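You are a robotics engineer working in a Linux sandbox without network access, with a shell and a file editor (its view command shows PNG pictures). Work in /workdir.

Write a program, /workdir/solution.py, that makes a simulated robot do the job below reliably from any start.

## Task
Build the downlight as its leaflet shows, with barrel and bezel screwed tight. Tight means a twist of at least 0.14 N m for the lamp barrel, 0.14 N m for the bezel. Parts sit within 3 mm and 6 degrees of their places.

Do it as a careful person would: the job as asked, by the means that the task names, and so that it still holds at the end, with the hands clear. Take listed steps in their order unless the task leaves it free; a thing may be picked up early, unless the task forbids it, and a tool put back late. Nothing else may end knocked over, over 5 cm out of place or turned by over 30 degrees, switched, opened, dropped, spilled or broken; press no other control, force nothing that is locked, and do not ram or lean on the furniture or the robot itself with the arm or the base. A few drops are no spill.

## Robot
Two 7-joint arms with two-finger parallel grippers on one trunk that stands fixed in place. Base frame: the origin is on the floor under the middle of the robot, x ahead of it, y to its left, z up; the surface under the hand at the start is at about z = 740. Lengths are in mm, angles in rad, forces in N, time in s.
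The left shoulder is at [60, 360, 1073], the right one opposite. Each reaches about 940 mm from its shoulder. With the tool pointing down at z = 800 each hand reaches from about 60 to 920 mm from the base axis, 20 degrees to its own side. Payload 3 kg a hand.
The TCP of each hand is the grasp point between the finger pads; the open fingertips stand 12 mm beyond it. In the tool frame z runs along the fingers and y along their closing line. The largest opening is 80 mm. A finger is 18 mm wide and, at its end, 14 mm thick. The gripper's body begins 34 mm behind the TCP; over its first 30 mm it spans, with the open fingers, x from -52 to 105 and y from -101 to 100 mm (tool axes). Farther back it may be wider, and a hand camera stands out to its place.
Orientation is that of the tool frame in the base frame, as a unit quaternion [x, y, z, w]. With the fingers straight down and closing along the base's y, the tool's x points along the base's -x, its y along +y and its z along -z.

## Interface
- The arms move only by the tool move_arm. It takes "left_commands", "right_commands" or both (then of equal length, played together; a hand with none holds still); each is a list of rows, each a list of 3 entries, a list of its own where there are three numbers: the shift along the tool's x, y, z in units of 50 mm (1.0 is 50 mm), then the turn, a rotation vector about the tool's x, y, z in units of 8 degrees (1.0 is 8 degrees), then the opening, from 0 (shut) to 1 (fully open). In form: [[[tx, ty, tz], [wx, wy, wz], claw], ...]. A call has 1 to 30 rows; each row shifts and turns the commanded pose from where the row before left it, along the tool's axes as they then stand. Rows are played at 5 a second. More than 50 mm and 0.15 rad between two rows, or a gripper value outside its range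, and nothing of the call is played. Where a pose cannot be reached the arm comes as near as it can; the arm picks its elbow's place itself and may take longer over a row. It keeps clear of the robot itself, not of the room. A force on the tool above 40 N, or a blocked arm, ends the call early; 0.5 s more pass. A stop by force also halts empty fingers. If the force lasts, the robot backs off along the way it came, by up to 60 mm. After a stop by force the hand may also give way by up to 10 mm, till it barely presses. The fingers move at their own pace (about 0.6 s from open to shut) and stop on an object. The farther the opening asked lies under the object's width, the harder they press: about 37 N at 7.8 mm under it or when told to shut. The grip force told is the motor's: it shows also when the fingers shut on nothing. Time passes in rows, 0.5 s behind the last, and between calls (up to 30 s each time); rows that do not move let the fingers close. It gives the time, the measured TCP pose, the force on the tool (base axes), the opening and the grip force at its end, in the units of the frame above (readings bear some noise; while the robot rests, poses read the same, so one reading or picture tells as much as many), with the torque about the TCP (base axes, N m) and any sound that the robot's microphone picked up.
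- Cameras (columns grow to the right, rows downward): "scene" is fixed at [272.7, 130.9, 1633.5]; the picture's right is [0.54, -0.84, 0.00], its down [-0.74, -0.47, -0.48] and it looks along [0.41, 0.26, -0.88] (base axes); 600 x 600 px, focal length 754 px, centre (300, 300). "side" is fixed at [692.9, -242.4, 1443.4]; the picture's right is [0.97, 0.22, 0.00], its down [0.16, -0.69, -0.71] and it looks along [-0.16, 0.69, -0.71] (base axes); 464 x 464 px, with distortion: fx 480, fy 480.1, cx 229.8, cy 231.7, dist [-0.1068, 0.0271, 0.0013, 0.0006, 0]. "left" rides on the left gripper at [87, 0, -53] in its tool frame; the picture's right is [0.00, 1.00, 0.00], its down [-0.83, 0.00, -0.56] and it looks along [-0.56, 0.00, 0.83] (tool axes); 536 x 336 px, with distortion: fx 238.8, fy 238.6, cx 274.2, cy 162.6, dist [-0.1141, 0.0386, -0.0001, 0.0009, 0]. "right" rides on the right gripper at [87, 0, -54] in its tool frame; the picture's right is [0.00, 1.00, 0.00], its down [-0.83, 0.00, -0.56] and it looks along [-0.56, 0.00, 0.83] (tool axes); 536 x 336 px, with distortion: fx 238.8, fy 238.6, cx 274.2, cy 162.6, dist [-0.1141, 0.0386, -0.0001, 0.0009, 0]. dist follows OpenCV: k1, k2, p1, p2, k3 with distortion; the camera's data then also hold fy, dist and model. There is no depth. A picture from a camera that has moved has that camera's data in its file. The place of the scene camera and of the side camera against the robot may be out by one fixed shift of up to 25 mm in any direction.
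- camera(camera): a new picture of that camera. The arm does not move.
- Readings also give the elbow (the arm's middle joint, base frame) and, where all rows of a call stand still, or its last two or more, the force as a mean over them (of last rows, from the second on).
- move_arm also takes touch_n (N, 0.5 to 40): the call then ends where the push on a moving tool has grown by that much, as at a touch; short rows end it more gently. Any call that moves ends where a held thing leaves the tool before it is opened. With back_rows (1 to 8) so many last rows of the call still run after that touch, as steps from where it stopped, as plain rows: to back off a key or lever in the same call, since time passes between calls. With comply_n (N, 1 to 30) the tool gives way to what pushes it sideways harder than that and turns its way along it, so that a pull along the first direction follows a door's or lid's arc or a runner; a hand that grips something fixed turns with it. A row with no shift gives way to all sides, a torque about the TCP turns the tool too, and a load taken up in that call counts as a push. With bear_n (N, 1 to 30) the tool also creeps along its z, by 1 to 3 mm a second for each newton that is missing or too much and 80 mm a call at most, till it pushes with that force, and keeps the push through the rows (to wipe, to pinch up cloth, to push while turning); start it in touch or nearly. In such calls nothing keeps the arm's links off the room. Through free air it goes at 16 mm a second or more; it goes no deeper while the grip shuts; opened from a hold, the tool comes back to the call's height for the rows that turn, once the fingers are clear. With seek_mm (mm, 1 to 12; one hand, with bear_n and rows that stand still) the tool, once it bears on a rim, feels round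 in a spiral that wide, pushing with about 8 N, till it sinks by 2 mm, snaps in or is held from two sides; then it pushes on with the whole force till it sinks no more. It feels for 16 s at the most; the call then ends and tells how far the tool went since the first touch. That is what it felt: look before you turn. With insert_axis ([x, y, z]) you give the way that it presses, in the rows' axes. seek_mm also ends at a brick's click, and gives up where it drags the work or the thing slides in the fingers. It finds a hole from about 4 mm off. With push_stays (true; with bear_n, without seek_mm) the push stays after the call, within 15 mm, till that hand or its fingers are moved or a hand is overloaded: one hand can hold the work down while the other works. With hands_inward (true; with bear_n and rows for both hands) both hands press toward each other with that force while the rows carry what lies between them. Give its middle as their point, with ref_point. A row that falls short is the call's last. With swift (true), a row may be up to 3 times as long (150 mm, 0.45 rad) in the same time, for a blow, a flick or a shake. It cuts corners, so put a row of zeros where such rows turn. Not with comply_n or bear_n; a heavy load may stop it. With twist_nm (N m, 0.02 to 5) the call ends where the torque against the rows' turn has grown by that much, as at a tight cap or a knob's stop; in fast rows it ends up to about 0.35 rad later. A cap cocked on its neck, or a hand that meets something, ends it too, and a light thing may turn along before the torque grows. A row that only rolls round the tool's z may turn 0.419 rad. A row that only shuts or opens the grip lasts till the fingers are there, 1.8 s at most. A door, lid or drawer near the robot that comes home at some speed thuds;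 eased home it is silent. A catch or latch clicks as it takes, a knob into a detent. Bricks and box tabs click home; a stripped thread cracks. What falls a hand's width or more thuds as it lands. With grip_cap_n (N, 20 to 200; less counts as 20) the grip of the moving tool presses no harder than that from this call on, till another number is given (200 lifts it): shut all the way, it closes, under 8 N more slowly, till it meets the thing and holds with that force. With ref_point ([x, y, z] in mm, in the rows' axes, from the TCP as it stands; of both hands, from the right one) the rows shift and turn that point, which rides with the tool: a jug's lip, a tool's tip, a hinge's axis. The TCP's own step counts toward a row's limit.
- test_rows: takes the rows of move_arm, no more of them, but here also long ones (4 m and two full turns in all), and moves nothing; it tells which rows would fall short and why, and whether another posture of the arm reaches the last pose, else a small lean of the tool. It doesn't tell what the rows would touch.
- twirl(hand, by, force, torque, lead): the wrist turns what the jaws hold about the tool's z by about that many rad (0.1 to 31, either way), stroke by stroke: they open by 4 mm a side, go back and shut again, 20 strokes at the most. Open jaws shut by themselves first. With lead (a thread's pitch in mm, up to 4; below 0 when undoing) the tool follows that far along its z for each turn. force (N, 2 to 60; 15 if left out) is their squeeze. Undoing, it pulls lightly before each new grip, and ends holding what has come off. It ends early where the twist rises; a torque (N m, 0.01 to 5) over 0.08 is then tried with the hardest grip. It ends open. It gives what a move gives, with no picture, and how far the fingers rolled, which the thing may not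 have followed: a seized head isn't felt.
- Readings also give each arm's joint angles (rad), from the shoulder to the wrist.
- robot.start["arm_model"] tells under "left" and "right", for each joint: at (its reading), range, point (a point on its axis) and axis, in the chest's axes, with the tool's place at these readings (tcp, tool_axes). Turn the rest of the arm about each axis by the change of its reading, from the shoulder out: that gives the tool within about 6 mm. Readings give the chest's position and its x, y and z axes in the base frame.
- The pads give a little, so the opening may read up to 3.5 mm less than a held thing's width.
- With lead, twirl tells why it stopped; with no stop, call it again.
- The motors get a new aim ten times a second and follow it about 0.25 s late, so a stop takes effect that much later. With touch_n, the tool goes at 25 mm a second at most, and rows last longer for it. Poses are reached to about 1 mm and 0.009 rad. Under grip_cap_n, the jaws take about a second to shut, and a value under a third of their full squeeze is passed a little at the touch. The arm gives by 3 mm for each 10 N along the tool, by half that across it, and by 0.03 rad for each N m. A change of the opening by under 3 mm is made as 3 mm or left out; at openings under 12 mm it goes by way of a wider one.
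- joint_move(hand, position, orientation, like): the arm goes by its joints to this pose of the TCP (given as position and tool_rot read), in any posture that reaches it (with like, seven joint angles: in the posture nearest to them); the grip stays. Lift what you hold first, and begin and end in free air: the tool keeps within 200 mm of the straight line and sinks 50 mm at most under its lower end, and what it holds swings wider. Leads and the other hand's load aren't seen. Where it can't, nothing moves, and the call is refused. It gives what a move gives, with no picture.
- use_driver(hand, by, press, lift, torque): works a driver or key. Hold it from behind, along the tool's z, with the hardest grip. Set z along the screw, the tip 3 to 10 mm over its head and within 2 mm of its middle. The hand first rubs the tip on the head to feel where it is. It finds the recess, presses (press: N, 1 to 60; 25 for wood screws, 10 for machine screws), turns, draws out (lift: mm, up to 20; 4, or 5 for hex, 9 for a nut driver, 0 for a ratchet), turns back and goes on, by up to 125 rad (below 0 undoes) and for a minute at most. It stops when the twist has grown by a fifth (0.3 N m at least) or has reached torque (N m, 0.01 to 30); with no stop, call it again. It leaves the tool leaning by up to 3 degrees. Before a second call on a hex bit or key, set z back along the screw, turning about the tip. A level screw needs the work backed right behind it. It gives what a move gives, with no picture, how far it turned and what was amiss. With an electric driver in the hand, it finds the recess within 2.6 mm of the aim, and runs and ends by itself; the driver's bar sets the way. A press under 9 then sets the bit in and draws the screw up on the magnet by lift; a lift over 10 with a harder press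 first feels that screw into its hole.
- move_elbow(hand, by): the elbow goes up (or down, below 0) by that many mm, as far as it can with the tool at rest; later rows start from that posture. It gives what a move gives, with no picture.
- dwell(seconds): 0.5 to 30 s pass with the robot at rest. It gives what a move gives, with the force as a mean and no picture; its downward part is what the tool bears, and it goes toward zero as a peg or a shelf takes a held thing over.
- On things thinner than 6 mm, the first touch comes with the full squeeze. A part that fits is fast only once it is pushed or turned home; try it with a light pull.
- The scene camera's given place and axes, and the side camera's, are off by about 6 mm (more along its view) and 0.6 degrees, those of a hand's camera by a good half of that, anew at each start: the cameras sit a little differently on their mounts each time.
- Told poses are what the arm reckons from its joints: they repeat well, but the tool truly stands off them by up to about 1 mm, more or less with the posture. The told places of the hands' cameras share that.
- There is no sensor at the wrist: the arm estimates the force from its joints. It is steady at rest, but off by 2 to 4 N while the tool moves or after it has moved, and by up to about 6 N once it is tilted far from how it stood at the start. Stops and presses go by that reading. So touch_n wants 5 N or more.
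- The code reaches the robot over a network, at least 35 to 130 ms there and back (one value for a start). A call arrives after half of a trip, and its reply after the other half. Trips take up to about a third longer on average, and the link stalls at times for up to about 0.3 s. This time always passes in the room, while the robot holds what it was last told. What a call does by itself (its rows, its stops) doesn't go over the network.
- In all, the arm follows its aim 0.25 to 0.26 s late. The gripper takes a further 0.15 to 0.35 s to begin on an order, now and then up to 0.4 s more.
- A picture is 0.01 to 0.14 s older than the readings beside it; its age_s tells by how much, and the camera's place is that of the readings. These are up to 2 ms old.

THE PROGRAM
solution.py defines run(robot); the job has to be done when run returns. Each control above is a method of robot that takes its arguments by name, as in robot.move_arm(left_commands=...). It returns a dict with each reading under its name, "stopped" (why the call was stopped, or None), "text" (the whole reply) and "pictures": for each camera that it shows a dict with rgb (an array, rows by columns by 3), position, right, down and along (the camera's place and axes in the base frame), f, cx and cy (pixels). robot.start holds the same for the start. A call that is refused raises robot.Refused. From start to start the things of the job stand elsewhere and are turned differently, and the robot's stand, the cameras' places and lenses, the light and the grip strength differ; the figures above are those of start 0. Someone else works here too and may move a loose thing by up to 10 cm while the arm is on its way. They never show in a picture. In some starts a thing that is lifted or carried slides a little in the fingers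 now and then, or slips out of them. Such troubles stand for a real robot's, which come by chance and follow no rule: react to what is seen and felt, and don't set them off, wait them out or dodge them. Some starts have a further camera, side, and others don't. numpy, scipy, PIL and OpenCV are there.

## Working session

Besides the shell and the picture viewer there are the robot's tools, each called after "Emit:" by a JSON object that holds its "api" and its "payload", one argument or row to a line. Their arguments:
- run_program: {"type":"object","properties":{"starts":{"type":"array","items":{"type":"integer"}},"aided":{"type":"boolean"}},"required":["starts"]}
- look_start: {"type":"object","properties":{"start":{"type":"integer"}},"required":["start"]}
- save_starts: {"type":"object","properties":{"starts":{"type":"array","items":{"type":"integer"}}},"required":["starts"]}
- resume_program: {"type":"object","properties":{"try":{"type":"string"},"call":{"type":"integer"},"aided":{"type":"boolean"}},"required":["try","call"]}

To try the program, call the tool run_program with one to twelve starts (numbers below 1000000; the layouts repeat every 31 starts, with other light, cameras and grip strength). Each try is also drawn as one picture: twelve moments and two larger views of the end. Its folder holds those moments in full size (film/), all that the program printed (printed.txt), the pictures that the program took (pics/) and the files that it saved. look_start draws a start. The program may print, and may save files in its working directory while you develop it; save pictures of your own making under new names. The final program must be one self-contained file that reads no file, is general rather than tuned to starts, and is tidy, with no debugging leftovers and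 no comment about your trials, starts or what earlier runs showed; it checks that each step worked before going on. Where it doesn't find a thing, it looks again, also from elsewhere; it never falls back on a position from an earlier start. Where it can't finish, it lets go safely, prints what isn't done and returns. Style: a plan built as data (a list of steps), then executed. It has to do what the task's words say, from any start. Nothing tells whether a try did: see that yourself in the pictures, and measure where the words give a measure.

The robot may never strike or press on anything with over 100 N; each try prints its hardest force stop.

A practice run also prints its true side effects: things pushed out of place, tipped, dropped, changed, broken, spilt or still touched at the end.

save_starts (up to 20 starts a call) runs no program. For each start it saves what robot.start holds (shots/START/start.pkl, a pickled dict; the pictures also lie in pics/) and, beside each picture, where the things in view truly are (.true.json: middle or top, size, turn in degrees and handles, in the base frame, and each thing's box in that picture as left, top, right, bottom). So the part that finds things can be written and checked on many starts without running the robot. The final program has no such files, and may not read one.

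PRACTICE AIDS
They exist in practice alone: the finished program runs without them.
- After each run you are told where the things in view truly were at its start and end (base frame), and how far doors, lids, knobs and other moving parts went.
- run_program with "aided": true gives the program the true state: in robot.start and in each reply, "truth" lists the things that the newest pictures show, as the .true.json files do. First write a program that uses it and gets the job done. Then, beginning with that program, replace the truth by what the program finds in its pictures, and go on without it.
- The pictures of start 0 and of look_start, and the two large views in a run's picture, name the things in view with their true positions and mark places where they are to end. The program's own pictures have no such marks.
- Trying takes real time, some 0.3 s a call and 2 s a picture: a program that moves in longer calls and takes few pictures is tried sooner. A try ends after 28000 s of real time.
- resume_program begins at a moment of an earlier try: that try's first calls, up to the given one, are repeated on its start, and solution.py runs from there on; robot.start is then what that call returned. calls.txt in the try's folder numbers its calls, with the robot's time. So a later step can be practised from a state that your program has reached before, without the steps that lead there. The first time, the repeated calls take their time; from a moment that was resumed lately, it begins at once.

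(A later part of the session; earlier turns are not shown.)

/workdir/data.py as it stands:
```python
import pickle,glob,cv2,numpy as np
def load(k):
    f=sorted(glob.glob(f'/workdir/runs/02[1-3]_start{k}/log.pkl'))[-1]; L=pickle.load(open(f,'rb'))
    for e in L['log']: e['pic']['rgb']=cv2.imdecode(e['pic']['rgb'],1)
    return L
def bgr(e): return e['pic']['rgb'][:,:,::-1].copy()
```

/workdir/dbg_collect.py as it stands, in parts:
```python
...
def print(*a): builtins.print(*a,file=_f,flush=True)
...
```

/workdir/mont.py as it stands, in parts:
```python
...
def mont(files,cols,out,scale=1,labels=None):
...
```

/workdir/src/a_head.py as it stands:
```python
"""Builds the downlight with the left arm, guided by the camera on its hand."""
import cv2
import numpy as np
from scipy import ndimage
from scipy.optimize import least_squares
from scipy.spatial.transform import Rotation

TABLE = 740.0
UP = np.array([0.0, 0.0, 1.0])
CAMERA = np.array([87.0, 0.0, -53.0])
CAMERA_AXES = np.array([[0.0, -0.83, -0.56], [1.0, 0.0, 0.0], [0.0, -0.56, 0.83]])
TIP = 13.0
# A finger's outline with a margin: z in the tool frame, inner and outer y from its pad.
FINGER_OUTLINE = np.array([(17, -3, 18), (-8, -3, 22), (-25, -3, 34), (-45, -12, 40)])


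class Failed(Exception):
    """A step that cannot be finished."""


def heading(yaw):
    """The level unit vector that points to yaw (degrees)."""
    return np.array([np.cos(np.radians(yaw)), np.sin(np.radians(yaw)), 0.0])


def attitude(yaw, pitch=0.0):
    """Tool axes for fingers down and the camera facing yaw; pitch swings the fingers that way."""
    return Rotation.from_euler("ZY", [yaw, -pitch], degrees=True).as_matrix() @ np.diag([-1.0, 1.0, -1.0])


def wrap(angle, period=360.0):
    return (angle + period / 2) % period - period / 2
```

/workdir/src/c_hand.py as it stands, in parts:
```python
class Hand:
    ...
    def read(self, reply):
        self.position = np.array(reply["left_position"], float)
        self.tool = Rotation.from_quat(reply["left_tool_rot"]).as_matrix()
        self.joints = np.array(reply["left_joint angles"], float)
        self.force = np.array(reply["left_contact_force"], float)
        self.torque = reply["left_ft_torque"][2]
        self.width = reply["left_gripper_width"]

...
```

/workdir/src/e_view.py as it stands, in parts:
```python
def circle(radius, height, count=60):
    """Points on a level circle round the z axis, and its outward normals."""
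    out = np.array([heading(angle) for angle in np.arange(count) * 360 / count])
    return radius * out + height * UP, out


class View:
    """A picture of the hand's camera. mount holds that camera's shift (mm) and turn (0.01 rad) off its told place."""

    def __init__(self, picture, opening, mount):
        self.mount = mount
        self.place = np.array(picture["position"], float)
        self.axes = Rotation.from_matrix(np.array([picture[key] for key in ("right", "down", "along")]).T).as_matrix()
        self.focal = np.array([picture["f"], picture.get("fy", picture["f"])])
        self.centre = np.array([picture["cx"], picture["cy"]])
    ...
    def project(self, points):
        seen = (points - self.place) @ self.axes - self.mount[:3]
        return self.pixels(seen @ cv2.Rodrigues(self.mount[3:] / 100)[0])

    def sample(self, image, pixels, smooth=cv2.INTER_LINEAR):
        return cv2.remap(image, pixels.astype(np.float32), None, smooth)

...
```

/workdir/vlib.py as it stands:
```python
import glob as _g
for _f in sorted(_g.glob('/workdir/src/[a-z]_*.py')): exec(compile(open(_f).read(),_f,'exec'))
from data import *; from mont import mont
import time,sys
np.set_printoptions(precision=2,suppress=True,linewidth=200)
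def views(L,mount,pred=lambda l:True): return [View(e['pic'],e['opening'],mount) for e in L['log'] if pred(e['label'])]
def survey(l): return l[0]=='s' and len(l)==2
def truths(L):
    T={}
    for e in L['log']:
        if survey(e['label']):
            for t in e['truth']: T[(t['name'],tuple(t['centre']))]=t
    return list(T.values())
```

```bash
cd /workdir; cat > src/f_find.py <<'EOF'
def grid(centre, span, pitch, height):
    steps = np.arange(-span, span + pitch / 2, pitch)
    x, y = np.meshgrid(centre[0] + steps, centre[1] + steps, indexing="ij")
    return np.dstack([x, y, np.full_like(x, TABLE + height)])


def likeness(view, part, points, table, by_colour=True):
    """How well the part's top fits round each point of a level grid: near 1 where it stands, NaN where unseen."""
    pitch = points[1, 0, 0] - points[0, 0, 0]
    tones, seen = view.at(points)
    steps = np.arange(-int(34 / pitch), int(34 / pitch) + 1) * pitch
    x, y = np.meshgrid(steps, steps, indexing="ij")
    radius, angle = np.hypot(x, y), np.arctan2(y, x)

    def mean(image, weight, sign=1.0):
        return cv2.filter2D(image, -1, (sign * weight / weight.sum()).astype(np.float32))

    down, across = (cv2.Sobel(tones, -1, *way) / (8 * pitch) for way in ((0, 1), (1, 0)))
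    energy = (down ** 2 + across ** 2).sum(-1) + 0.02 ** 2
    rims = sum(np.exp(-(radius - rim[0]) ** 2 / 2) for rim in part.rims)
    score = (mean(seen * (down ** 2 - across ** 2).sum(-1) / energy, rims, np.cos(2 * angle))
             + mean(seen * 2 * (down * across).sum(-1) / energy, rims, np.sin(2 * angle)))
    if by_colour and seen.any():
        light = np.where(seen, tones[..., 0], np.median(tones[seen, 0]))
        light -= cv2.medianBlur((light * 45).astype(np.uint8), int(50 / pitch) * 2 + 1) / np.float32(45)
        for (inner, outer), *limits in part.rings:
            ring = (radius >= inner) & (radius <= outer)
            for image, (low, high), weight in zip((light, tones[..., 1] - table[1]), limits, (1, 3)):
                value = mean(image, ring)
                score -= weight * np.abs(value - value.clip(low, high))
    slope = np.linalg.norm(points[..., :2] - view.place[:2], axis=-1) / (view.place[2] - points[..., 2])
    return np.where((mean(seen.astype(np.float32), rims) > 0.9) & (slope < 1.2), score, np.nan)


def sight(view, part, top):
    """Fits the part's rims near top. Returns the pixel of their centre and the share of them that fits."""
    rims = [circle(radius, 0) for radius, _ in part.rims]
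    points, normals = (np.concatenate(each) for each in zip(*rims))
    sign = np.repeat([sign for _, sign in part.rims], len(rims[0][0]))
    for reach in (3.0, 2.0, 1.5):
        pixels = view.project(top + points)
        across = (view.project(top + points + np.cross(UP, normals)) - pixels)[:, ::-1] * [1, -1]
        across *= np.sign((across * (view.project(top + points + normals) - pixels)).sum(1, keepdims=True))
        across /= np.linalg.norm(across, axis=1, keepdims=True)
        steps = np.arange(-reach - 0.5, reach + 0.6, 0.25)
        line = pixels[:, None] + steps[:, None] * across[:, None]
        light = view.sample(view.rgb, line, cv2.INTER_CUBIC).mean(-1)
        rise = ndimage.gaussian_filter1d(light, 2, axis=1, order=1)[:, 2:-2] * sign[:, None] * 4
        peak = rise.argmax(1).clip(1, rise.shape[1] - 2)
        before, best, after = (rise[np.arange(len(peak)), peak + k] for k in (-1, 0, 1))
        offset = steps[peak + 2] + 0.25 * (0.5 * (before - after) / np.minimum(before - 2 * best + after, -1e-6)).clip(-1, 1)
        good = (best > 2.5) & (best >= np.maximum(before, after)) & (view.sample(view.clear, line).min(1) > 0.99)
        if good.sum() < 15:
            return None, 0.0
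        found, weight = pixels + offset[:, None] * across, np.sqrt(best.clip(0, 15) / 15)

        def misses(shift):
            model = view.project(top + np.r_[shift[:2], 0] + points * (1 + shift[2] / 20))
            return np.r_[(((model - found) * across).sum(1) * weight)[good], 0.2 * shift[2]]

        fit = least_squares(misses, np.zeros(3), loss="cauchy", f_scale=0.25)
        top, points = top + np.r_[fit.x[:2], 0], points * (1 + fit.x[2] / 20)
    return view.project(top), (np.abs(fit.fun[:-1]) < 0.5).sum() / len(points)


def adjust(groups, mount=None):
    """Places things from where they were sighted, and the camera on its mount too if that is given.

    A group is a thing's expected top and its sightings, each a view and a pixel."""
    tops = np.array([top for top, _ in groups])

    def misses(values):
        shifts, prior = values[:tops.size].reshape(-1, 3), []
        if mount is not None:
            mount[:] = values[tops.size:]
            prior = mount / [15, 15, 15, 2, 2, 2]
        seen = [view.project(top) - pixel for top, (_, sightings) in zip(tops + shifts, groups)
                for view, pixel in sightings]
        return np.r_[np.ravel(seen), 0.25 * shifts[:, 2], prior]

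    first = np.r_[np.zeros(tops.size), [] if mount is None else mount]
    fit = least_squares(misses, first, loss="soft_l1", f_scale=0.4)
    misses(fit.x)
    return tops + fit.x[:tops.size].reshape(-1, 3)


EOF
cat >> src/a_head.py <<'EOF'
@dataclass(frozen=True)
class Part:
    """A round part as it stands. Heights count from its foot."""
    name: str
    radius: float
    top: float
    rims: tuple   # edges of its top: radius, and whether it gets lighter (1) or darker (-1) outward
    rings: tuple  # bands of its top: radii, and the ranges of lightness and of warmth against the table


ANY = (-9, 9)
SINK = Part("heat sink", 33, 40, ((20, -1),), (((0, 16), (0.05, 0.9), (-0.32, -0.08)), ((22, 26), (-9, -0.33), ANY)))
LED = Part("LED module", 17, 7.5, ((17, -1), (6.5, 1)), (((0, 4), ANY, (0.25, 9)), ((10, 15), (0, 0.6), (-0.25, 0))))
BARREL = Part("barrel", 24, 34, ((20.5, 1), (22.5, -1)), (((0, 13), (-9, -0.55), ANY), ((21, 23), (-0.2, 0.3), (-0.2, -0.07))))
REFLECTOR = Part("reflector", 20, 20, ((20, 1),), (((6, 16), (-0.8, -0.1), (-0.25, 0.3)), ((18, 22), (-0.9, -0.35), ANY)))
LENS = Part("lens", 20, 12, ((20, -1),), (((0, 16), (0.05, 0.5), (-0.4, -0.26)), ((22, 26), (-0.35, 0.1), (-0.1, 0.3))))
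BEZEL = Part("bezel", 30, 21, ((17, 1), (30, -1)), (((0, 13), (-9, -0.5), ANY), ((20, 27), (0, 0.8), (-0.3, -0.1))))
ROUND = (SINK, LED, BARREL, REFLECTOR, LENS, BEZEL)


EOF
sed -i 's/^import cv2$/from dataclasses import dataclass\n\nimport cv2/' src/a_head.py
python3 - <<'EOF'
s=open('/workdir/src/a_head.py').read()
a="# ---------------------------------------------------------------- the arm's shape and reach"
print(a in s)
EOF
cat >> vlib.py <<'EOF'
TN={SINK:'heat sink',LED:'led module',BARREL:'lamp barrel',REFLECTOR:'reflector',LENS:'frosted lens',BEZEL:'bezel'}
def tabof(V):
    t,ok=V[0].at(grid((580,320),100,4,0)); return np.median(t[ok],0)
def tpos(T,p): return np.r_[[t for t in T if t['name']==TN[p]][0]['centre'][:2],740+p.top]
EOF
cat > t12.py <<'EOF'
exec(open('vlib.py').read())
import warnings; warnings.simplefilter('ignore')
for k in range(16):
    L=load(k);V=views(L,np.zeros(6),survey);T=truths(L);tab=tabof(V);out=[];t0=time.time()
    e=L['edge'];wall=L['planes'][0][3]
    for p in ROUND:
        G=grid((e[0]-220,wall-280),330,1.5,p.top)
        S=np.array([likeness(v,p,G,tab) for v in V])
        D=np.array([np.where(np.isnan(s),np.nan,ndimage.maximum_filter(np.nan_to_num(s,nan=-9),9)) for s in S])
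        M=np.nansum(D,0)/(np.isfinite(D).sum(0)+.3)
        M[(G[...,1]>wall-15)|((G*[1,1,0]+[0,0,740])@L['planes'][1][:3]+L['planes'][1][3]<10)]=-9
        d=np.linalg.norm(G-tpos(T,p),axis=-1)
        i=np.unravel_index(np.where(d>20,M,-9).argmax(),M.shape)
        near=min(T,key=lambda t:np.linalg.norm(G[i][:2]-t['centre'][:2]));nd=np.linalg.norm(G[i][:2]-near['centre'][:2])
        out.append('%s %.2f/%.2f %-4s'%(p.name[:4],M[d<12].max(),M[i],near['name'].split()[-1][:4] if nd<20 else '-'))
    print('%2d'%k,' | '.join(out),round(time.time()-t0,1))
EOF
python3 t12.py
```

```text
False
 0 heat 0.75/0.27 -    | LED  0.86/0.01 -    | barr 0.71/0.60 beze | refl 0.71/0.62 barr | lens 0.88/0.36 sink | beze 0.83/0.47 barr 3.6
 1 heat 0.85/0.57 -    | LED  0.86/0.01 -    | barr 0.71/0.63 -    | refl 0.68/0.64 barr | lens 0.80/0.41 -    | beze 0.84/0.38 -    2.9
 2 heat 0.75/0.24 -    | LED  0.70/0.02 beze | barr 0.72/0.51 -    | refl 0.68/0.59 barr | lens 0.81/0.34 sink | beze 0.68/0.37 barr 3.4
 3 heat 0.85/0.60 lens | LED  0.84/0.00 -    | barr 0.71/0.62 beze | refl 0.70/0.67 barr | lens 0.83/0.28 sink | beze 0.85/0.39 barr 3.6
 4 heat 0.84/0.32 lens | LED  0.85/0.05 -    | barr 0.77/0.60 beze | refl 0.69/0.66 barr | lens 0.86/0.46 sink | beze 0.84/0.37 barr 3.8
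 5 heat 0.84/0.23 lens | LED  0.84/0.00 -    | barr 0.73/0.60 beze | refl 0.73/0.67 barr | lens 0.85/0.54 sink | beze 0.80/0.33 barr 2.8
 6 heat 0.87/0.55 -    | LED  0.87/0.44 -    | barr 0.73/0.60 -    | refl 0.68/0.76 barr | lens 0.79/0.55 -    | beze 0.81/0.67 -    2.8
 7 heat 0.83/0.60 lens | LED  0.84/0.02 -    | barr 0.63/0.59 beze | refl 0.74/0.62 barr | lens 0.82/0.41 -    | beze 0.81/0.40 barr 2.8
 8 heat 0.84/0.48 -    | LED  0.85/0.00 -    | barr 0.69/0.63 beze | refl 0.69/0.55 barr | lens 0.82/0.54 sink | beze 0.84/0.37 barr 3.6
 9 heat 0.86/0.29 -    | LED  0.83/0.00 -    | barr 0.76/0.63 beze | refl 0.71/0.73 barr | lens 0.86/0.21 sink | beze 0.78/0.39 barr 3.6
10 heat 0.86/0.54 lens | LED  0.83/0.02 -    | barr 0.63/0.63 beze | refl 0.69/0.61 barr | lens 0.82/0.45 sink | beze 0.85/0.43 barr 3.2
11 heat 0.83/0.24 lens | LED  0.86/0.13 -    | barr 0.74/0.61 beze | refl 0.73/0.52 beze | lens 0.85/0.55 -    | beze 0.85/0.32 barr 2.4
12 heat 0.86/0.50 lens | LED  0.84/0.05 -    | barr 0.69/0.62 beze | refl 0.59/0.47 barr | lens 0.72/0.35 sink | beze 0.83/0.24 barr 1.8
13 heat 0.79/0.54 lens | LED  0.85/0.00 -    | barr 0.74/0.59 beze | refl 0.76/0.66 barr | lens 0.72/0.12 -    | beze 0.84/0.36 barr 2.3
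14 heat 0.83/0.26 lens | LED  0.84/0.02 -    | barr 0.70/0.53 beze | refl 0.68/0.67 barr | lens 0.85/0.27 sink | beze 0.72/0.44 barr 2.4
15 heat 0.79/0.35 lens | LED  0.85/0.01 -    | barr 0.74/0.62 beze | refl 0.72/0.76 barr | lens 0.87/0.37 -    | beze 0.84/0.44 barr 3.6
```

```bash
cd /workdir; sed -i 's/limits, (1, 3)):/limits, (2, 5)):/' src/f_find.py; python3 - <<'EOF'
s=open('/workdir/src/a_head.py').read()
s=s.replace("(((6, 16), (-0.8, -0.1), (-0.25, 0.3)), ((18, 22), (-0.9, -0.35), ANY))","(((4, 14), (-0.65, -0.1), (-0.25, 0.3)), ((18, 22), (-0.9, -0.38), ANY))")
s=s.replace("(((0, 13), (-9, -0.55), ANY), ((21, 23), (-0.2, 0.3), (-0.2, -0.07)))","(((0, 16), (-9, -0.55), ANY), ((21, 23), (-0.2, 0.3), (-0.2, -0.07)), ((25, 28), (-0.5, 0), (-0.08, 0.3)))")
open('/workdir/src/a_head.py','w').write(s)
s=open('/workdir/t12.py').read()
s=s.replace("if nd<20 else '-'","if nd<20 else '%d,%d'%(G[i][0]-e[0],G[i][1]-wall) if M[i]>.45 else '-'")
open('/workdir/t12.py','w').write(s)
EOF
python3 t12.py
```

```text
 0 heat 0.75/0.27 -    | LED  0.86/0.00 -    | barr 0.70/0.38 beze | refl 0.71/0.47 barr | lens 0.88/0.29 -    | beze 0.83/0.46 barr 4.3
 1 heat 0.85/0.41 -    | LED  0.86/0.00 -    | barr 0.71/0.49 -151,-403 | refl 0.67/0.43 beze | lens 0.80/0.39 -    | beze 0.84/0.35 -    2.8
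 2 heat 0.75/0.12 -    | LED  0.70/0.00 -    | barr 0.72/0.50 -178,-473 | refl 0.68/0.49 -260,-472 | lens 0.81/0.26 -    | beze 0.68/0.34 barr 3.7
 3 heat 0.85/0.42 lens | LED  0.84/0.00 -    | barr 0.71/0.42 -    | refl 0.70/0.46 barr | lens 0.83/0.27 -    | beze 0.85/0.36 barr 3.6
 4 heat 0.84/0.30 -    | LED  0.85/0.02 -    | barr 0.77/0.26 beze | refl 0.67/0.49 barr | lens 0.86/0.34 sink | beze 0.84/0.31 barr 3.7
 5 heat 0.84/0.15 -    | LED  0.84/0.00 -    | barr 0.73/0.47 beze | refl 0.73/0.45 barr | lens 0.85/0.41 sink | beze 0.80/0.31 barr 2.9
 6 heat 0.87/0.54 -283,-355 | LED  0.87/0.44 -    | barr 0.73/0.60 -235,-229 | refl 0.70/0.58 barr | lens 0.79/0.55 -107,-479 | beze 0.81/0.67 -154,-397 3.1
 7 heat 0.83/0.46 lens | LED  0.84/0.01 -    | barr 0.63/0.42 beze | refl 0.74/0.55 barr | lens 0.82/0.40 -    | beze 0.81/0.35 barr 3.0
 8 heat 0.84/0.46 -76,-436 | LED  0.85/0.00 -    | barr 0.69/0.15 -    | refl 0.69/0.50 beze | lens 0.82/0.46 sink | beze 0.84/0.36 barr 3.9
 9 heat 0.86/0.29 -    | LED  0.83/0.00 -    | barr 0.76/0.57 beze | refl 0.70/0.52 beze | lens 0.86/0.05 sink | beze 0.78/0.37 barr 3.8
10 heat 0.86/0.35 lens | LED  0.83/0.00 -    | barr 0.63/0.39 beze | refl 0.69/0.56 barr | lens 0.82/0.33 sink | beze 0.85/0.43 barr 3.8
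11 heat 0.83/0.19 -    | LED  0.86/0.04 -    | barr 0.74/0.39 beze | refl 0.73/0.51 beze | lens 0.85/0.43 -    | beze 0.85/0.29 barr 3.7
12 heat 0.86/0.34 lens | LED  0.84/0.02 -    | barr 0.69/0.43 beze | refl 0.59/0.40 -    | lens 0.72/0.23 sink | beze 0.83/0.21 barr 2.6
13 heat 0.79/0.46 lens | LED  0.85/0.00 -    | barr 0.74/0.34 beze | refl 0.76/0.51 barr | lens 0.72/0.04 -    | beze 0.84/0.32 barr 4.2
14 heat 0.83/0.15 -    | LED  0.84/0.00 -    | barr 0.70/0.47 beze | refl 0.68/0.62 barr | lens 0.85/0.13 -    | beze 0.72/0.43 barr 4.3
15 heat 0.78/0.15 lens | LED  0.85/0.00 -    | barr 0.74/0.47 beze | refl 0.72/0.58 barr | lens 0.87/0.35 -    | beze 0.84/0.38 barr 4.1
```

```bash
cd /workdir; cat > t13.py <<'EOF'
exec(open('vlib.py').read())
import os
def peak(v,p,c,tab,span=12,colour=True):
    G=grid(c,span+52,1.5,c[2]-740);s=likeness(v,p,G,tab,colour);s[np.linalg.norm(G-c,axis=-1)>span]=np.nan
    if np.isnan(s).all(): return None,0
    i=np.unravel_index(np.nanargmax(s),s.shape);return G[i],s[i]
stats={p:[] for p in ROUND};cal={}
for k in range(16):
    L=load(k);mount=np.zeros(6);V=views(L,mount,survey);T=truths(L);tab=tabof(V);groups=[]
    for p in ROUND:
        c=tpos(T,p);S=[]
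        for v in V:
            g,s=peak(v,p,c,tab,15)
            if s>.5:
                px,share=sight(v,p,g)
                if share>.4: S.append((v,px))
        groups.append((c,S))
    tops=adjust(groups,mount);m1=mount.copy()
    res=np.array([v.project(t)-px for t,(_,S) in zip(tops,groups) for v,px in S])
    err=tops-[g[0] for g in groups]
    S=[];c=tops[0]
    for v in views(L,mount,lambda l:l.startswith('heat')):
        g,s=peak(v,SINK,c,tab);px,share=sight(v,SINK,g);S.append((v,px))
    groups[0]=(c,groups[0][1]+S*3)
    tops=adjust(groups,mount);r2=np.array([v.project(tops[0])-px for v,px in S]);cal[k]=mount.copy()
    print('%2d'%k,m1,len(res),'rms %.2f'%res.std(),'err %.1f'%np.abs(err).max(),'|',mount,len(S),'%.2f'%np.abs(r2).max(),tops[0]-tpos(T,SINK))
    for p,t in zip(ROUND,tops):
        W=views(L,mount,lambda l:l in(TN[p]+' hi',TN[p]+' lo'));o=[]
        for v in W:
            g,s=peak(v,p,t,tab)
            if s<.3: continue
            px,share=sight(v,p,g)
            if px is None: continue
            q=adjust([(t*[1,1,0]+[0,0,740+p.top],[(v,px)])])[0];d=(t-v.place)*[1,1,0];d/=np.linalg.norm(d)
            o.append([s,share,(q-t)@d,(q-t)@np.cross(UP,d)])
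        if len(o)==2: stats[p].append(np.ravel(o))
pickle.dump(cal,open('cal.pkl','wb'))
for p,a in stats.items():
    a=np.array(a);print(p.name,len(a),'min',a.min(0),'\n   mean',a.mean(0),'sd',a.std(0),'hi-lo',(a[:,2:4]-a[:,6:8]).mean(0),(a[:,2:4]-a[:,6:8]).std(0))
EOF
python3 t13.py
```

```text
 0 [ 0.1  -0.34 -2.48 -0.2   0.12  0.61] 19 rms 0.12 err 2.9 | [-1.72  1.63 -1.82 -0.28  0.06  0.56] 3 0.41 [-1.04 -0.2   0.82]
 1 [-0.01 -0.67 -4.08 -0.13  0.25 -0.21] 18 rms 0.08 err 4.0 | [-0.44 -0.38 -3.76 -0.67  1.12 -0.28] 4 1.61 [ 0.    0.74 -5.86]
 2 [ 0.12  3.   -6.27 -0.22 -0.01  0.26] 11 rms 0.06 err 7.6 | [-3.21 -2.41 -2.92 -0.67 -0.07  0.29] 4 0.76 [ 1.5  -1.49  0.34]
 3 [ 0.84  0.37  0.96 -0.75 -0.16 -0.2 ] 17 rms 0.29 err 2.8 | [ 1.49 -0.62  2.14 -0.75  0.26 -0.15] 4 2.12 [-1.51  0.67 -1.04]
 4 [ 0.16  0.9  -0.32  0.31 -0.09  0.42] 21 rms 0.35 err 7.4 | [ 2.95 -0.75  0.01  0.42 -0.09  0.45] 4 0.91 [-1.36  0.48 -0.27]
 5 [ 0.04  2.15 -3.4   0.32  0.09 -0.25] 16 rms 0.12 err 2.4 | [ 2.41  2.24 -2.47  0.07 -0.16 -0.23] 4 1.31 [ 1.21 -0.09 -2.32]
 6 [ 0.22  3.88  1.76 -0.57  0.02  0.34] 18 rms 0.21 err 3.8 | [ 2.52  3.99  2.29 -0.97 -0.06  0.41] 4 1.60 [-0.73 -1.14  0.49]
 7 [-0.26  1.32  2.31 -0.26  1.01  0.21] 14 rms 0.32 err 6.7 | [-3.9   2.02  3.79 -0.48  0.66  0.32] 4 2.11 [1.27 1.56 0.23]
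 8 [ 0.02 -0.06 -6.69  0.15  0.14  0.29] 22 rms 1.07 err 2.7 | [-0.29  0.41 -5.34  0.05  0.31  0.25] 4 0.95 [-1.11  0.32 -4.76]
 9 [-0.1  -1.2  -0.98 -0.33 -0.2   0.4 ] 19 rms 0.11 err 3.5 | [ 1.84 -0.36  1.37 -0.58  0.05  0.44] 4 1.21 [ 0.09 -0.3  -3.14]
10 [-0.12 -1.23 -1.47  0.27  0.36  0.54] 17 rms 0.22 err 2.3 | [-1.53 -1.24  0.81 -0.39  0.35  0.46] 4 1.41 [ 0.46  0.68 -2.79]
11 [-0.45  0.5  -2.3  -0.26  0.81  0.33] 20 rms 0.22 err 3.6 | [ 1.98 -1.49 -1.22 -0.41  0.84  0.35] 4 1.88 [-0.53  0.35  0.62]
12 [ 0.06 -0.86 -0.64 -0.28  0.63  0.43] 13 rms 0.11 err 1.4 | [-1.91 -2.21 -0.25 -0.37  1.43  0.39] 4 0.87 [-0.35  0.73 -6.55]
13 [-0.06 -2.24 -1.87 -0.21  0.95  0.53] 20 rms 0.27 err 3.4 | [-2.52  0.11 -0.65 -0.5   1.14  0.55] 4 1.77 [-0.04 -0.3  -2.73]
14 [-0.18 -1.2  -6.88  0.29  0.72  0.07] 17 rms 1.25 err 5.1 | [-1.92  0.04 -5.26 -0.4   1.05  0.12] 4 0.90 [-1.26  1.22 -3.12]
15 [ 0.28  3.21  2.64 -0.42  0.06 -0.81] 21 rms 0.37 err 5.2 | [-2.58  0.14  2.36 -0.88  0.27 -0.83] 4 3.81 [-0.5   0.78 -3.43]
heat sink 16 min [ 0.86  0.28 -3.28 -0.31  0.67  0.35 -3.15 -1.24] 
   mean [ 0.9   0.49 -1.79  0.04  0.75  0.62 -0.69  0.08] sd [0.02 0.08 0.98 0.19 0.04 0.19 1.6  0.6 ] hi-lo [-1.1  -0.04] [1.43 0.58]
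LED module 15 min [ 0.89  0.78 -1.95 -1.97  0.88  0.65 -1.68 -2.35] 
   mean [ 0.93  0.89  0.15 -0.16  0.92  0.73  0.13 -0.19] sd [0.01 0.06 0.84 0.77 0.02 0.05 0.96 0.81] hi-lo [0.02 0.03] [0.57 0.34]
barrel 14 min [ 0.74  0.65 -1.97 -0.87  0.69  0.49 -2.05 -1.43] 
   mean [ 0.82  0.85 -0.4   0.21  0.81  0.79 -0.69  0.11] sd [0.03 0.06 0.66 0.55 0.04 0.09 0.74 0.71] hi-lo [0.29 0.1 ] [0.47 0.33]
reflector 16 min [ 0.51  0.82 -1.23 -1.83  0.56  0.7  -1.31 -1.67] 
   mean [ 0.78  0.92 -0.32 -0.19  0.75  0.77 -0.43 -0.25] sd [0.08 0.06 0.58 0.87 0.06 0.05 0.72 1.01] hi-lo [0.11 0.07] [0.38 0.27]
lens 16 min [ 0.91  0.92 -2.55 -1.38  0.87  0.93 -4.04 -1.38] 
   mean [ 0.93  0.96 -0.72  0.03  0.92  0.96 -1.13 -0.06] sd [0.01 0.03 0.8  0.65 0.02 0.01 0.97 0.78] hi-lo [0.42 0.09] [0.57 0.24]
bezel 15 min [ 0.88  0.7  -2.27 -1.35  0.88  0.61 -2.68 -1.96] 
   mean [ 0.92  0.74 -1.21 -0.11  0.9   0.69 -1.7  -0.19] sd [0.02 0.04 0.9  0.79 0.02 0.05 0.71 0.97] hi-lo [0.49 0.09] [0.6  0.26]
```

```bash
cd /workdir; cat > t14.py <<'EOF'
exec(open('vlib.py').read())
ims=[]
for k in (9,3):
  L=load(k)
  for e in L['log']:
    if e['label'].startswith('heat'):
        v=View(e['pic'],e['opening'],np.zeros(6));uv=v.project(tpos(truths(L),SINK)-UP*10)
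        im=cv2.resize(cv2.getRectSubPix(bgr(e),(150,150),tuple(uv)),None,fx=3,fy=3,interpolation=cv2.INTER_CUBIC)
        ims.append((255*(im/255.)**.7).astype(np.uint8))
mont(ims,4,'pics/a.png')
EOF
python3 t14.py
```

```text
(no output)
```

View /workdir/pics/a.png

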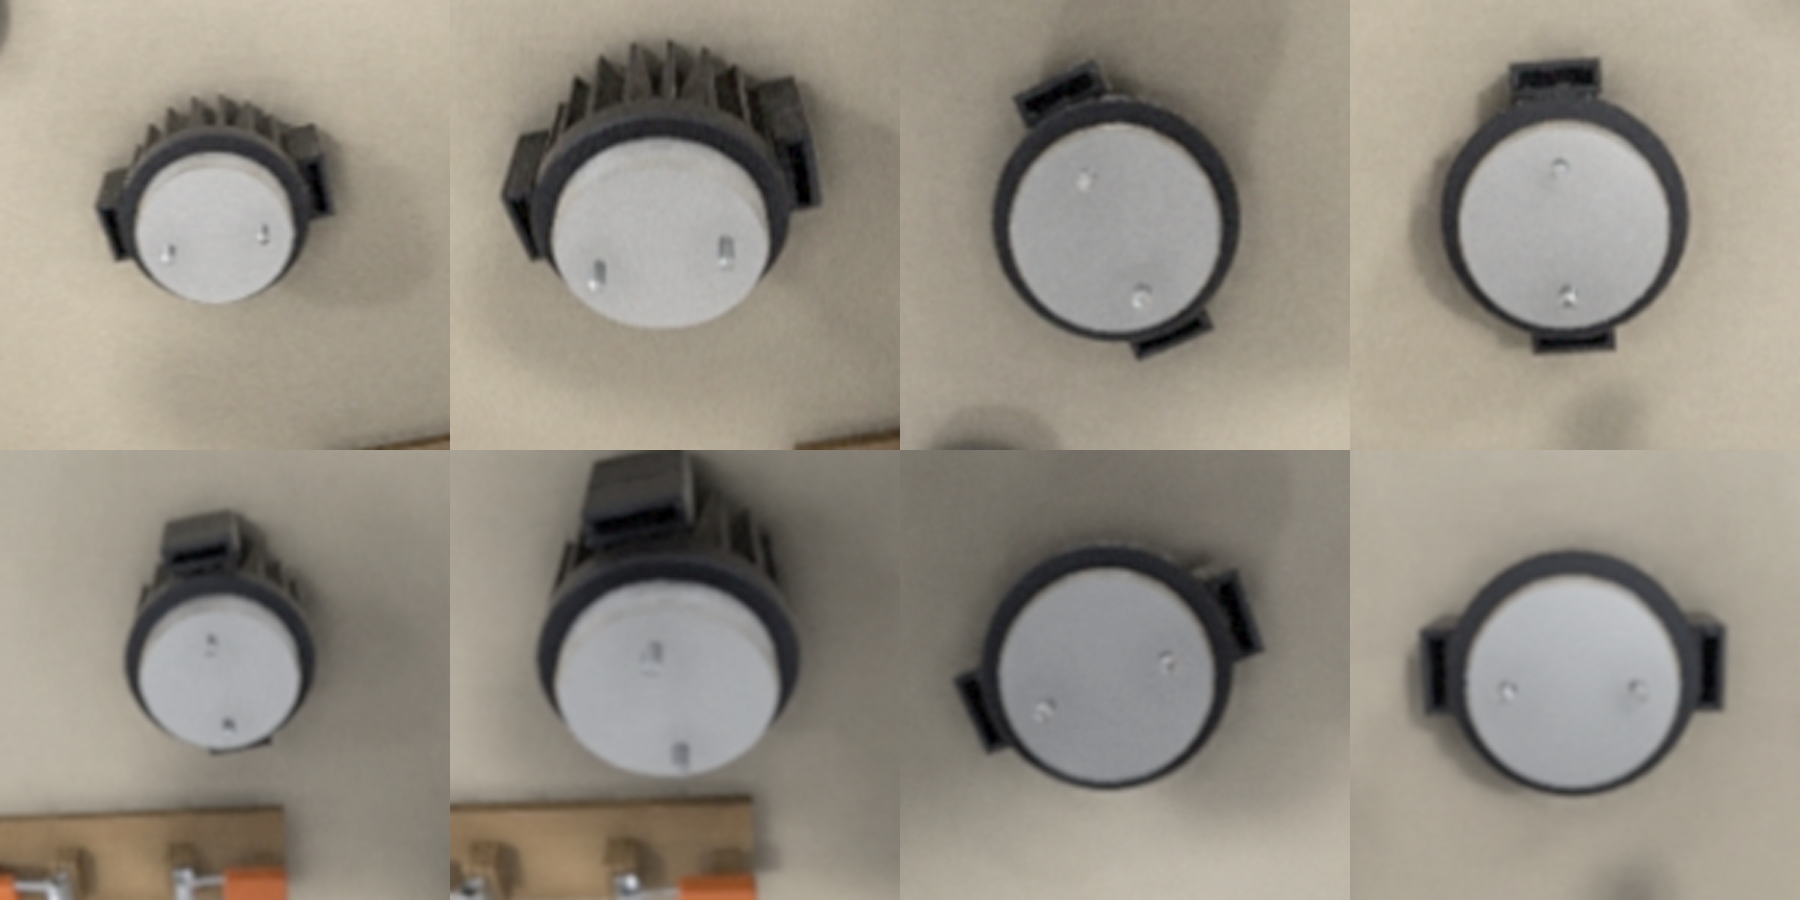

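```bash
cd /workdir; python3 - <<'EOF'
s=open('/workdir/src/f_find.py').read()
s=s.replace('''    rims = [circle(radius, 0) for radius, _ in part.rims]
    points, normals = (np.concatenate(each) for each in zip(*rims))
    sign = np.repeat([sign for _, sign in part.rims], len(rims[0][0]))
''','''    radius, sign, wall = np.repeat(part.rims, len(SPOKES), axis=0).T
    normals = np.tile(SPOKES, (len(part.rims), 1))
    points = radius[:, None] * normals
    points[:, 2] = np.where(wall * (normals @ (view.place - top) - radius) > 0, -np.abs(wall), 0)
''')
s=s.replace("points * (1 + shift[2] / 20))","points + shift[2] * normals * radius[:, None] / 20)").replace("top, points = top + np.r_[fit.x[:2], 0], points * (1 + fit.x[2] / 20)","top, points = top + np.r_[fit.x[:2], 0], points + fit.x[2] * normals * radius[:, None] / 20")
s=s.replace("    return view.project(top), (np","    global DBG; DBG=(fit.fun[:-1],np.hypot(*points[0,:2]))\n    return view.project(top), (np")
open('/workdir/src/f_find.py','w').write(s)
s=open('/workdir/src/e_view.py').read()
s=s[s.index("class View"):]
open('/workdir/src/e_view.py','w').write(s)
s=open('/workdir/src/a_head.py').read()
s=s.replace("((20, -1),), (((0, 16), (0.05, 0.9)","((20, -1, 8),), (((0, 16), (0.05, 0.9)").replace("((17, -1), (6.5, 1))","((17, -1, 0),)").replace("((20.5, 1), (22.5, -1))","((20.5, 1, 0), (22.5, -1, 0))").replace("((20, 1),)","((20, 1, 20),)").replace("((20, -1),)","((20, -1, 0),)").replace("((17, 1), (30, -1))","((17, 1, -3), (30, -1, 0))")
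s=s.replace("def wrap(","SPOKES = np.array([heading(angle) for angle in range(0, 360, 6)])\n\n\ndef wrap(")
open('/workdir/src/a_head.py','w').write(s)
EOF
cat >> vlib.py <<'EOF'
def peak(v,p,c,tab,span=12,colour=True):
    G=grid(c,span+52,1.5,c[2]-740);s=likeness(v,p,G,tab,colour);s[np.linalg.norm(G-c,axis=-1)>span]=np.nan
    if np.isnan(s).all(): return None,0
    i=np.unravel_index(np.nanargmax(s),s.shape);return G[i],s[i]
EOF
cat > t15.py <<'EOF'
exec(open('vlib.py').read())
from dataclasses import replace
D=[]
for k in range(16):
    L=load(k);mount=np.zeros(6);V=views(L,mount,survey);T=truths(L);tab=tabof(V)
    D.append({p:[(v,peak(v,p,tpos(T,p),tab,15)) for v in views(L,mount,lambda l:l.startswith(TN[p]))] for p in ROUND})
def test(p,rims):
    q=replace(p,rims=rims);out=[]
    for d in D:
        for v,(g,s) in d[p]:
            if s>.5:
                px,share=sight(v,q,g)
                if px is not None: out.append([share,np.median(np.abs(DBG[0])),DBG[1]])
    a=np.array(out);print(p.name,rims,len(a),'share %.2f min %.2f res %.3f r %.2f sd %.2f'%(a[:,0].mean(),a[:,0].min(),*a.mean(0)[1:],a[:,2].std()))
for w in(6,7,8,9): test(SINK,((20,-1,w),))
for w in(0,.5,1.5,7): test(LED,((17,-1,w),))
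for w in(0,.5,1.5): test(LENS,((20,-1,w),))
for w in(0,10,15,20): test(REFLECTOR,((20,1,w),))
for w in(0,): test(REFLECTOR,((19,-1,w),))
for w in(0,-1.5,-3,-4.5): test(BEZEL,((17,1,w),))
for w in(0,1,2,3): test(BEZEL,((30,-1,w),))
for w in(0,-.5,-1): test(BARREL,((20.5,1,w),))
for w in(0,1,3,6): test(BARREL,((22.5,-1,w),))
EOF
python3 t15.py
```

```text
heat sink ((20, -1, 6),) 63 share 0.93 min 0.67 res 0.137 r 19.65 sd 0.38
heat sink ((20, -1, 7),) 63 share 0.96 min 0.67 res 0.113 r 19.59 sd 0.38
heat sink ((20, -1, 8),) 63 share 0.96 min 0.63 res 0.122 r 19.52 sd 0.39
heat sink ((20, -1, 9),) 63 share 0.92 min 0.53 res 0.138 r 19.42 sd 0.42
LED module ((17, -1, 0),) 31 share 0.98 min 0.93 res 0.086 r 16.85 sd 0.30
LED module ((17, -1, 0.5),) 31 share 0.97 min 0.92 res 0.113 r 16.77 sd 0.30
LED module ((17, -1, 1.5),) 31 share 0.87 min 0.72 res 0.201 r 16.59 sd 0.31
LED module ((17, -1, 7),) 31 share 0.79 min 0.57 res 0.117 r 16.77 sd 0.47
lens ((20, -1, 0),) 32 share 0.95 min 0.90 res 0.088 r 19.48 sd 0.35
lens ((20, -1, 0.5),) 32 share 0.93 min 0.63 res 0.122 r 19.41 sd 0.33
lens ((20, -1, 1.5),) 32 share 0.81 min 0.28 res 0.219 r 19.31 sd 0.32
reflector ((20, 1, 0),) 31 share 0.82 min 0.35 res 0.109 r 19.58 sd 0.38
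reflector ((20, 1, 10),) 31 share 0.64 min 0.55 res 0.112 r 19.59 sd 0.50
reflector ((20, 1, 15),) 31 share 0.65 min 0.42 res 0.222 r 19.89 sd 0.42
reflector ((20, 1, 20),) 31 share 0.95 min 0.88 res 0.082 r 19.49 sd 0.42
reflector ((19, -1, 0),) 31 share 0.80 min 0.57 res 0.140 r 17.75 sd 0.32
bezel ((17, 1, 0),) 31 share 0.90 min 0.78 res 0.135 r 16.69 sd 0.32
bezel ((17, 1, -1.5),) 31 share 0.75 min 0.62 res 0.224 r 17.20 sd 0.30
bezel ((17, 1, -3),) 31 share 0.66 min 0.57 res 0.277 r 17.80 sd 0.34
bezel ((17, 1, -4.5),) 31 share 0.67 min 0.42 res 0.260 r 18.21 sd 0.53
bezel ((30, -1, 0),) 31 share 0.74 min 0.42 res 0.244 r 29.34 sd 0.56
bezel ((30, -1, 1),) 31 share 0.70 min 0.43 res 0.271 r 29.19 sd 0.47
bezel ((30, -1, 2),) 31 share 0.68 min 0.47 res 0.288 r 29.11 sd 0.56
bezel ((30, -1, 3),) 31 share 0.71 min 0.50 res 0.266 r 29.02 sd 0.58
barrel ((20.5, 1, 0),) 30 share 0.98 min 0.48 res 0.105 r 19.79 sd 0.35
barrel ((20.5, 1, -0.5),) 30 share 0.97 min 0.48 res 0.100 r 19.94 sd 0.36
barrel ((20.5, 1, -1),) 30 share 0.90 min 0.43 res 0.127 r 20.16 sd 0.39
barrel ((22.5, -1, 0),) 30 share 0.61 min 0.30 res 0.287 r 22.24 sd 0.52
barrel ((22.5, -1, 1),) 30 share 0.60 min 0.28 res 0.326 r 22.32 sd 0.50
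barrel ((22.5, -1, 3),) 30 share 0.69 min 0.40 res 0.306 r 22.31 sd 0.39
barrel ((22.5, -1, 6),) 30 share 0.81 min 0.28 res 0.171 r 22.13 sd 0.52
```

```bash
cd /workdir; python3 - <<'EOF'
s=open('/workdir/src/f_find.py').read()
s=s.replace("    global DBG; DBG=(fit.fun[:-1],np.hypot(*points[0,:2]))\n","")
s=s.replace('''    radius, sign, wall = np.repeat(part.rims, len(SPOKES), axis=0).T
    normals = np.tile(SPOKES, (len(part.rims), 1))
    points = radius[:, None] * normals
    points[:, 2] = np.where(wall * (normals @ (view.place - top) - radius) > 0, -np.abs(wall), 0)
''','''    radius, sign, wall = part.rims[0]
    normals = SPOKES
    points = radius * SPOKES - np.outer(SPOKES @ (view.place - top) > radius, wall * UP)
''').replace("shift[2] * normals * radius[:, None] / 20","shift[2] * normals").replace("fit.x[2] * normals * radius[:, None] / 20","fit.x[2] * normals").replace("sign[:, None] * 4","sign * 4")
open('/workdir/src/f_find.py','w').write(s)
s=open('/workdir/src/a_head.py').read()
s=s.replace("(20, -1, 8)","(20, -1, 7.5)").replace("(17, 1, -3)","(17, 1, 0)").replace("(20.5, 1, 0)","(20.2, 1, 0)")
open('/workdir/src/a_head.py','w').write(s)
EOF
python3 t13.py
```

```text
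 0 [ 0.13  0.07 -2.51 -0.18  0.18  0.61] 19 rms 0.12 err 2.7 | [-1.28  1.   -1.95 -0.27  0.07  0.57] 3 0.41 [-1.07  0.56  1.04]
 1 [ 0.03 -0.39 -4.07 -0.23  0.18 -0.16] 18 rms 0.14 err 3.3 | [ 0.9   0.64 -3.69 -0.57  0.2  -0.16] 4 0.31 [ 0.12  0.68 -0.31]
 2 [ 0.07  2.15 -6.44 -0.23 -0.11  0.21] 11 rms 0.07 err 6.7 | [-3.35 -1.68 -7.05  0.1  -0.05  0.19] 4 0.15 [ 1.55 -1.57 -0.2 ]
 3 [ 0.54  0.21  1.17 -0.68 -0.14 -0.09] 17 rms 0.16 err 2.4 | [ 1.69 -0.57  1.97 -0.71  0.13 -0.06] 4 0.13 [-1.59  0.63 -1.15]
 4 [ 0.45 -0.52 -0.13  0.24 -0.13  0.45] 21 rms 0.27 err 4.9 | [ 2.93 -1.09 -0.07  0.35 -0.08  0.45] 4 0.29 [-1.43  0.39 -1.06]
 5 [ 0.08  3.54 -3.12  0.4   0.12 -0.19] 16 rms 0.12 err 2.4 | [ 1.93  3.01 -3.08  0.39  0.08 -0.19] 4 0.08 [ 1.09  0.02 -0.3 ]
 6 [ 0.09  2.78  1.69 -0.63 -0.04  0.31] 18 rms 0.08 err 3.9 | [ 2.43  4.17  1.83 -0.71  0.03  0.33] 4 0.13 [-0.72 -1.16 -0.28]
 7 [-0.14  0.4   2.55 -0.55  1.41  0.05] 14 rms 0.08 err 8.5 | [-4.9   1.78  2.78 -0.57  1.39  0.1 ] 4 0.11 [ 1.27  1.6  -0.34]
 8 [ 0.03  1.51 -6.75  0.13  0.17  0.28] 22 rms 0.94 err 1.2 | [-0.48  1.16 -6.69  0.13  0.36  0.28] 4 0.13 [-1.01  0.48 -1.05]
 9 [-0.04  0.79 -0.86 -0.31 -0.2   0.39] 19 rms 0.11 err 3.4 | [ 2.28  0.14 -0.17 -0.41 -0.13  0.38] 4 0.36 [ 0.14 -0.48 -1.13]
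10 [ 0.12  1.6  -1.15  0.11  0.69  0.56] 17 rms 0.22 err 4.0 | [-2.2  -0.65 -1.03 -0.21  0.72  0.54] 4 0.20 [ 0.52  0.8  -0.65]
11 [-0.17 -1.81 -1.92 -0.12  0.68  0.35] 20 rms 0.16 err 3.2 | [ 1.88 -1.47 -1.49 -0.18  0.95  0.36] 4 0.21 [-0.58  0.33 -0.25]
12 [-0.01  1.27 -0.56 -0.28  0.86  0.42] 13 rms 0.11 err 3.3 | [-1.14 -1.05  0.29 -0.23  0.89  0.41] 4 0.35 [-0.27  0.71 -1.06]
13 [ 0.04 -1.07 -1.38 -0.04  0.61  0.49] 20 rms 0.13 err 2.7 | [-1.72  0.87 -0.86 -0.12  0.66  0.5 ] 4 0.23 [-0.   -0.45 -0.92]
14 [-0.14 -1.87 -6.31  0.38  0.5   0.19] 18 rms 1.05 err 6.1 | [-1.38  0.78 -5.13 -0.07  0.73  0.27] 4 0.38 [-1.26  1.15 -1.09]
15 [-0.17  1.02  3.24 -0.49 -0.4  -0.79] 20 rms 0.11 err 2.1 | [-1.7   1.03  3.48 -0.54 -0.3  -0.79] 4 0.17 [-0.5   0.73 -0.86]
heat sink 16 min [ 0.88  0.92 -0.91 -0.18  0.7   0.68 -1.02 -0.11] 
   mean [ 0.91  0.98 -0.41  0.01  0.75  0.92 -0.44  0.05] sd [0.02 0.02 0.36 0.13 0.03 0.07 0.54 0.08] hi-lo [ 0.04 -0.04] [0.24 0.17]
LED module 15 min [ 0.86  0.95 -0.72 -1.22  0.88  0.95 -0.78 -1.32] 
   mean [ 0.9   0.99  0.19 -0.02  0.91  0.98  0.48  0.  ] sd [0.01 0.01 0.47 0.46 0.02 0.01 0.6  0.5 ] hi-lo [-0.29 -0.02] [0.33 0.3 ]
barrel 14 min [ 0.73  0.97 -1.01 -0.68  0.66  0.97 -0.71 -0.48] 
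   mean [0.83 1.   0.   0.17 0.81 1.   0.14 0.16] sd [0.03 0.01 0.47 0.31 0.05 0.01 0.39 0.29] hi-lo [-0.13  0.01] [0.41 0.26]
reflector 16 min [ 0.52  0.88 -0.52 -0.85  0.56  0.88 -0.9  -1.11] 
   mean [ 0.78  0.94 -0.07  0.    0.75  0.95  0.03 -0.02] sd [0.08 0.02 0.28 0.34 0.06 0.03 0.39 0.47] hi-lo [-0.1   0.03] [0.27 0.2 ]
lens 16 min [ 0.91  0.92 -1.84 -1.01  0.88  0.95 -1.45 -1.13] 
   mean [ 0.93  0.96 -0.45  0.21  0.92  0.96 -0.56  0.17] sd [0.01 0.03 0.58 0.47 0.02 0.02 0.48 0.46] hi-lo [0.11 0.04] [0.42 0.15]
bezel 15 min [ 0.88  0.8  -1.99 -0.84  0.88  0.82 -2.86 -1.07] 
   mean [ 0.92  0.89 -1.13  0.16  0.91  0.9  -1.41  0.14] sd [0.02 0.06 0.64 0.5  0.02 0.04 0.67 0.56] hi-lo [0.28 0.03] [0.35 0.23]
```

```bash
cd /workdir; cat > t14.py <<'EOF'
exec(open('vlib.py').read())
ims=[]
def crop(pic,c,n=130):
    v=View(pic,0,np.zeros(6));uv=v.project(c)
    im=cv2.resize(cv2.getRectSubPix(pic['rgb'][...,::-1].copy(),(n,n),tuple(uv)),(390,390),interpolation=cv2.INTER_CUBIC)
    return (255*(im/255.)**.8).astype(np.uint8)
for k in (9,1):
  L=load(k)
  for e in L['log']:
    if e['label'].startswith('bezel'): ims.append(crop(e['pic'],tpos(truths(L),BEZEL)-UP*5))
for n in 'a r3 r4 l3 l4 z1 z2 z3'.split():
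    r=pickle.load(open(f'runs/015_start2/{n}.pkl','rb'));c=[t for t in r['truth'] if t['name']=='heat sink']
    ims.append(crop(r['pictures']['left'],np.r_[c[0]['centre'][:2] if c else (656,271),800],170))
mont(ims,4,'pics/a.png')
EOF
python3 t14.py
```

```text
(no output)
```

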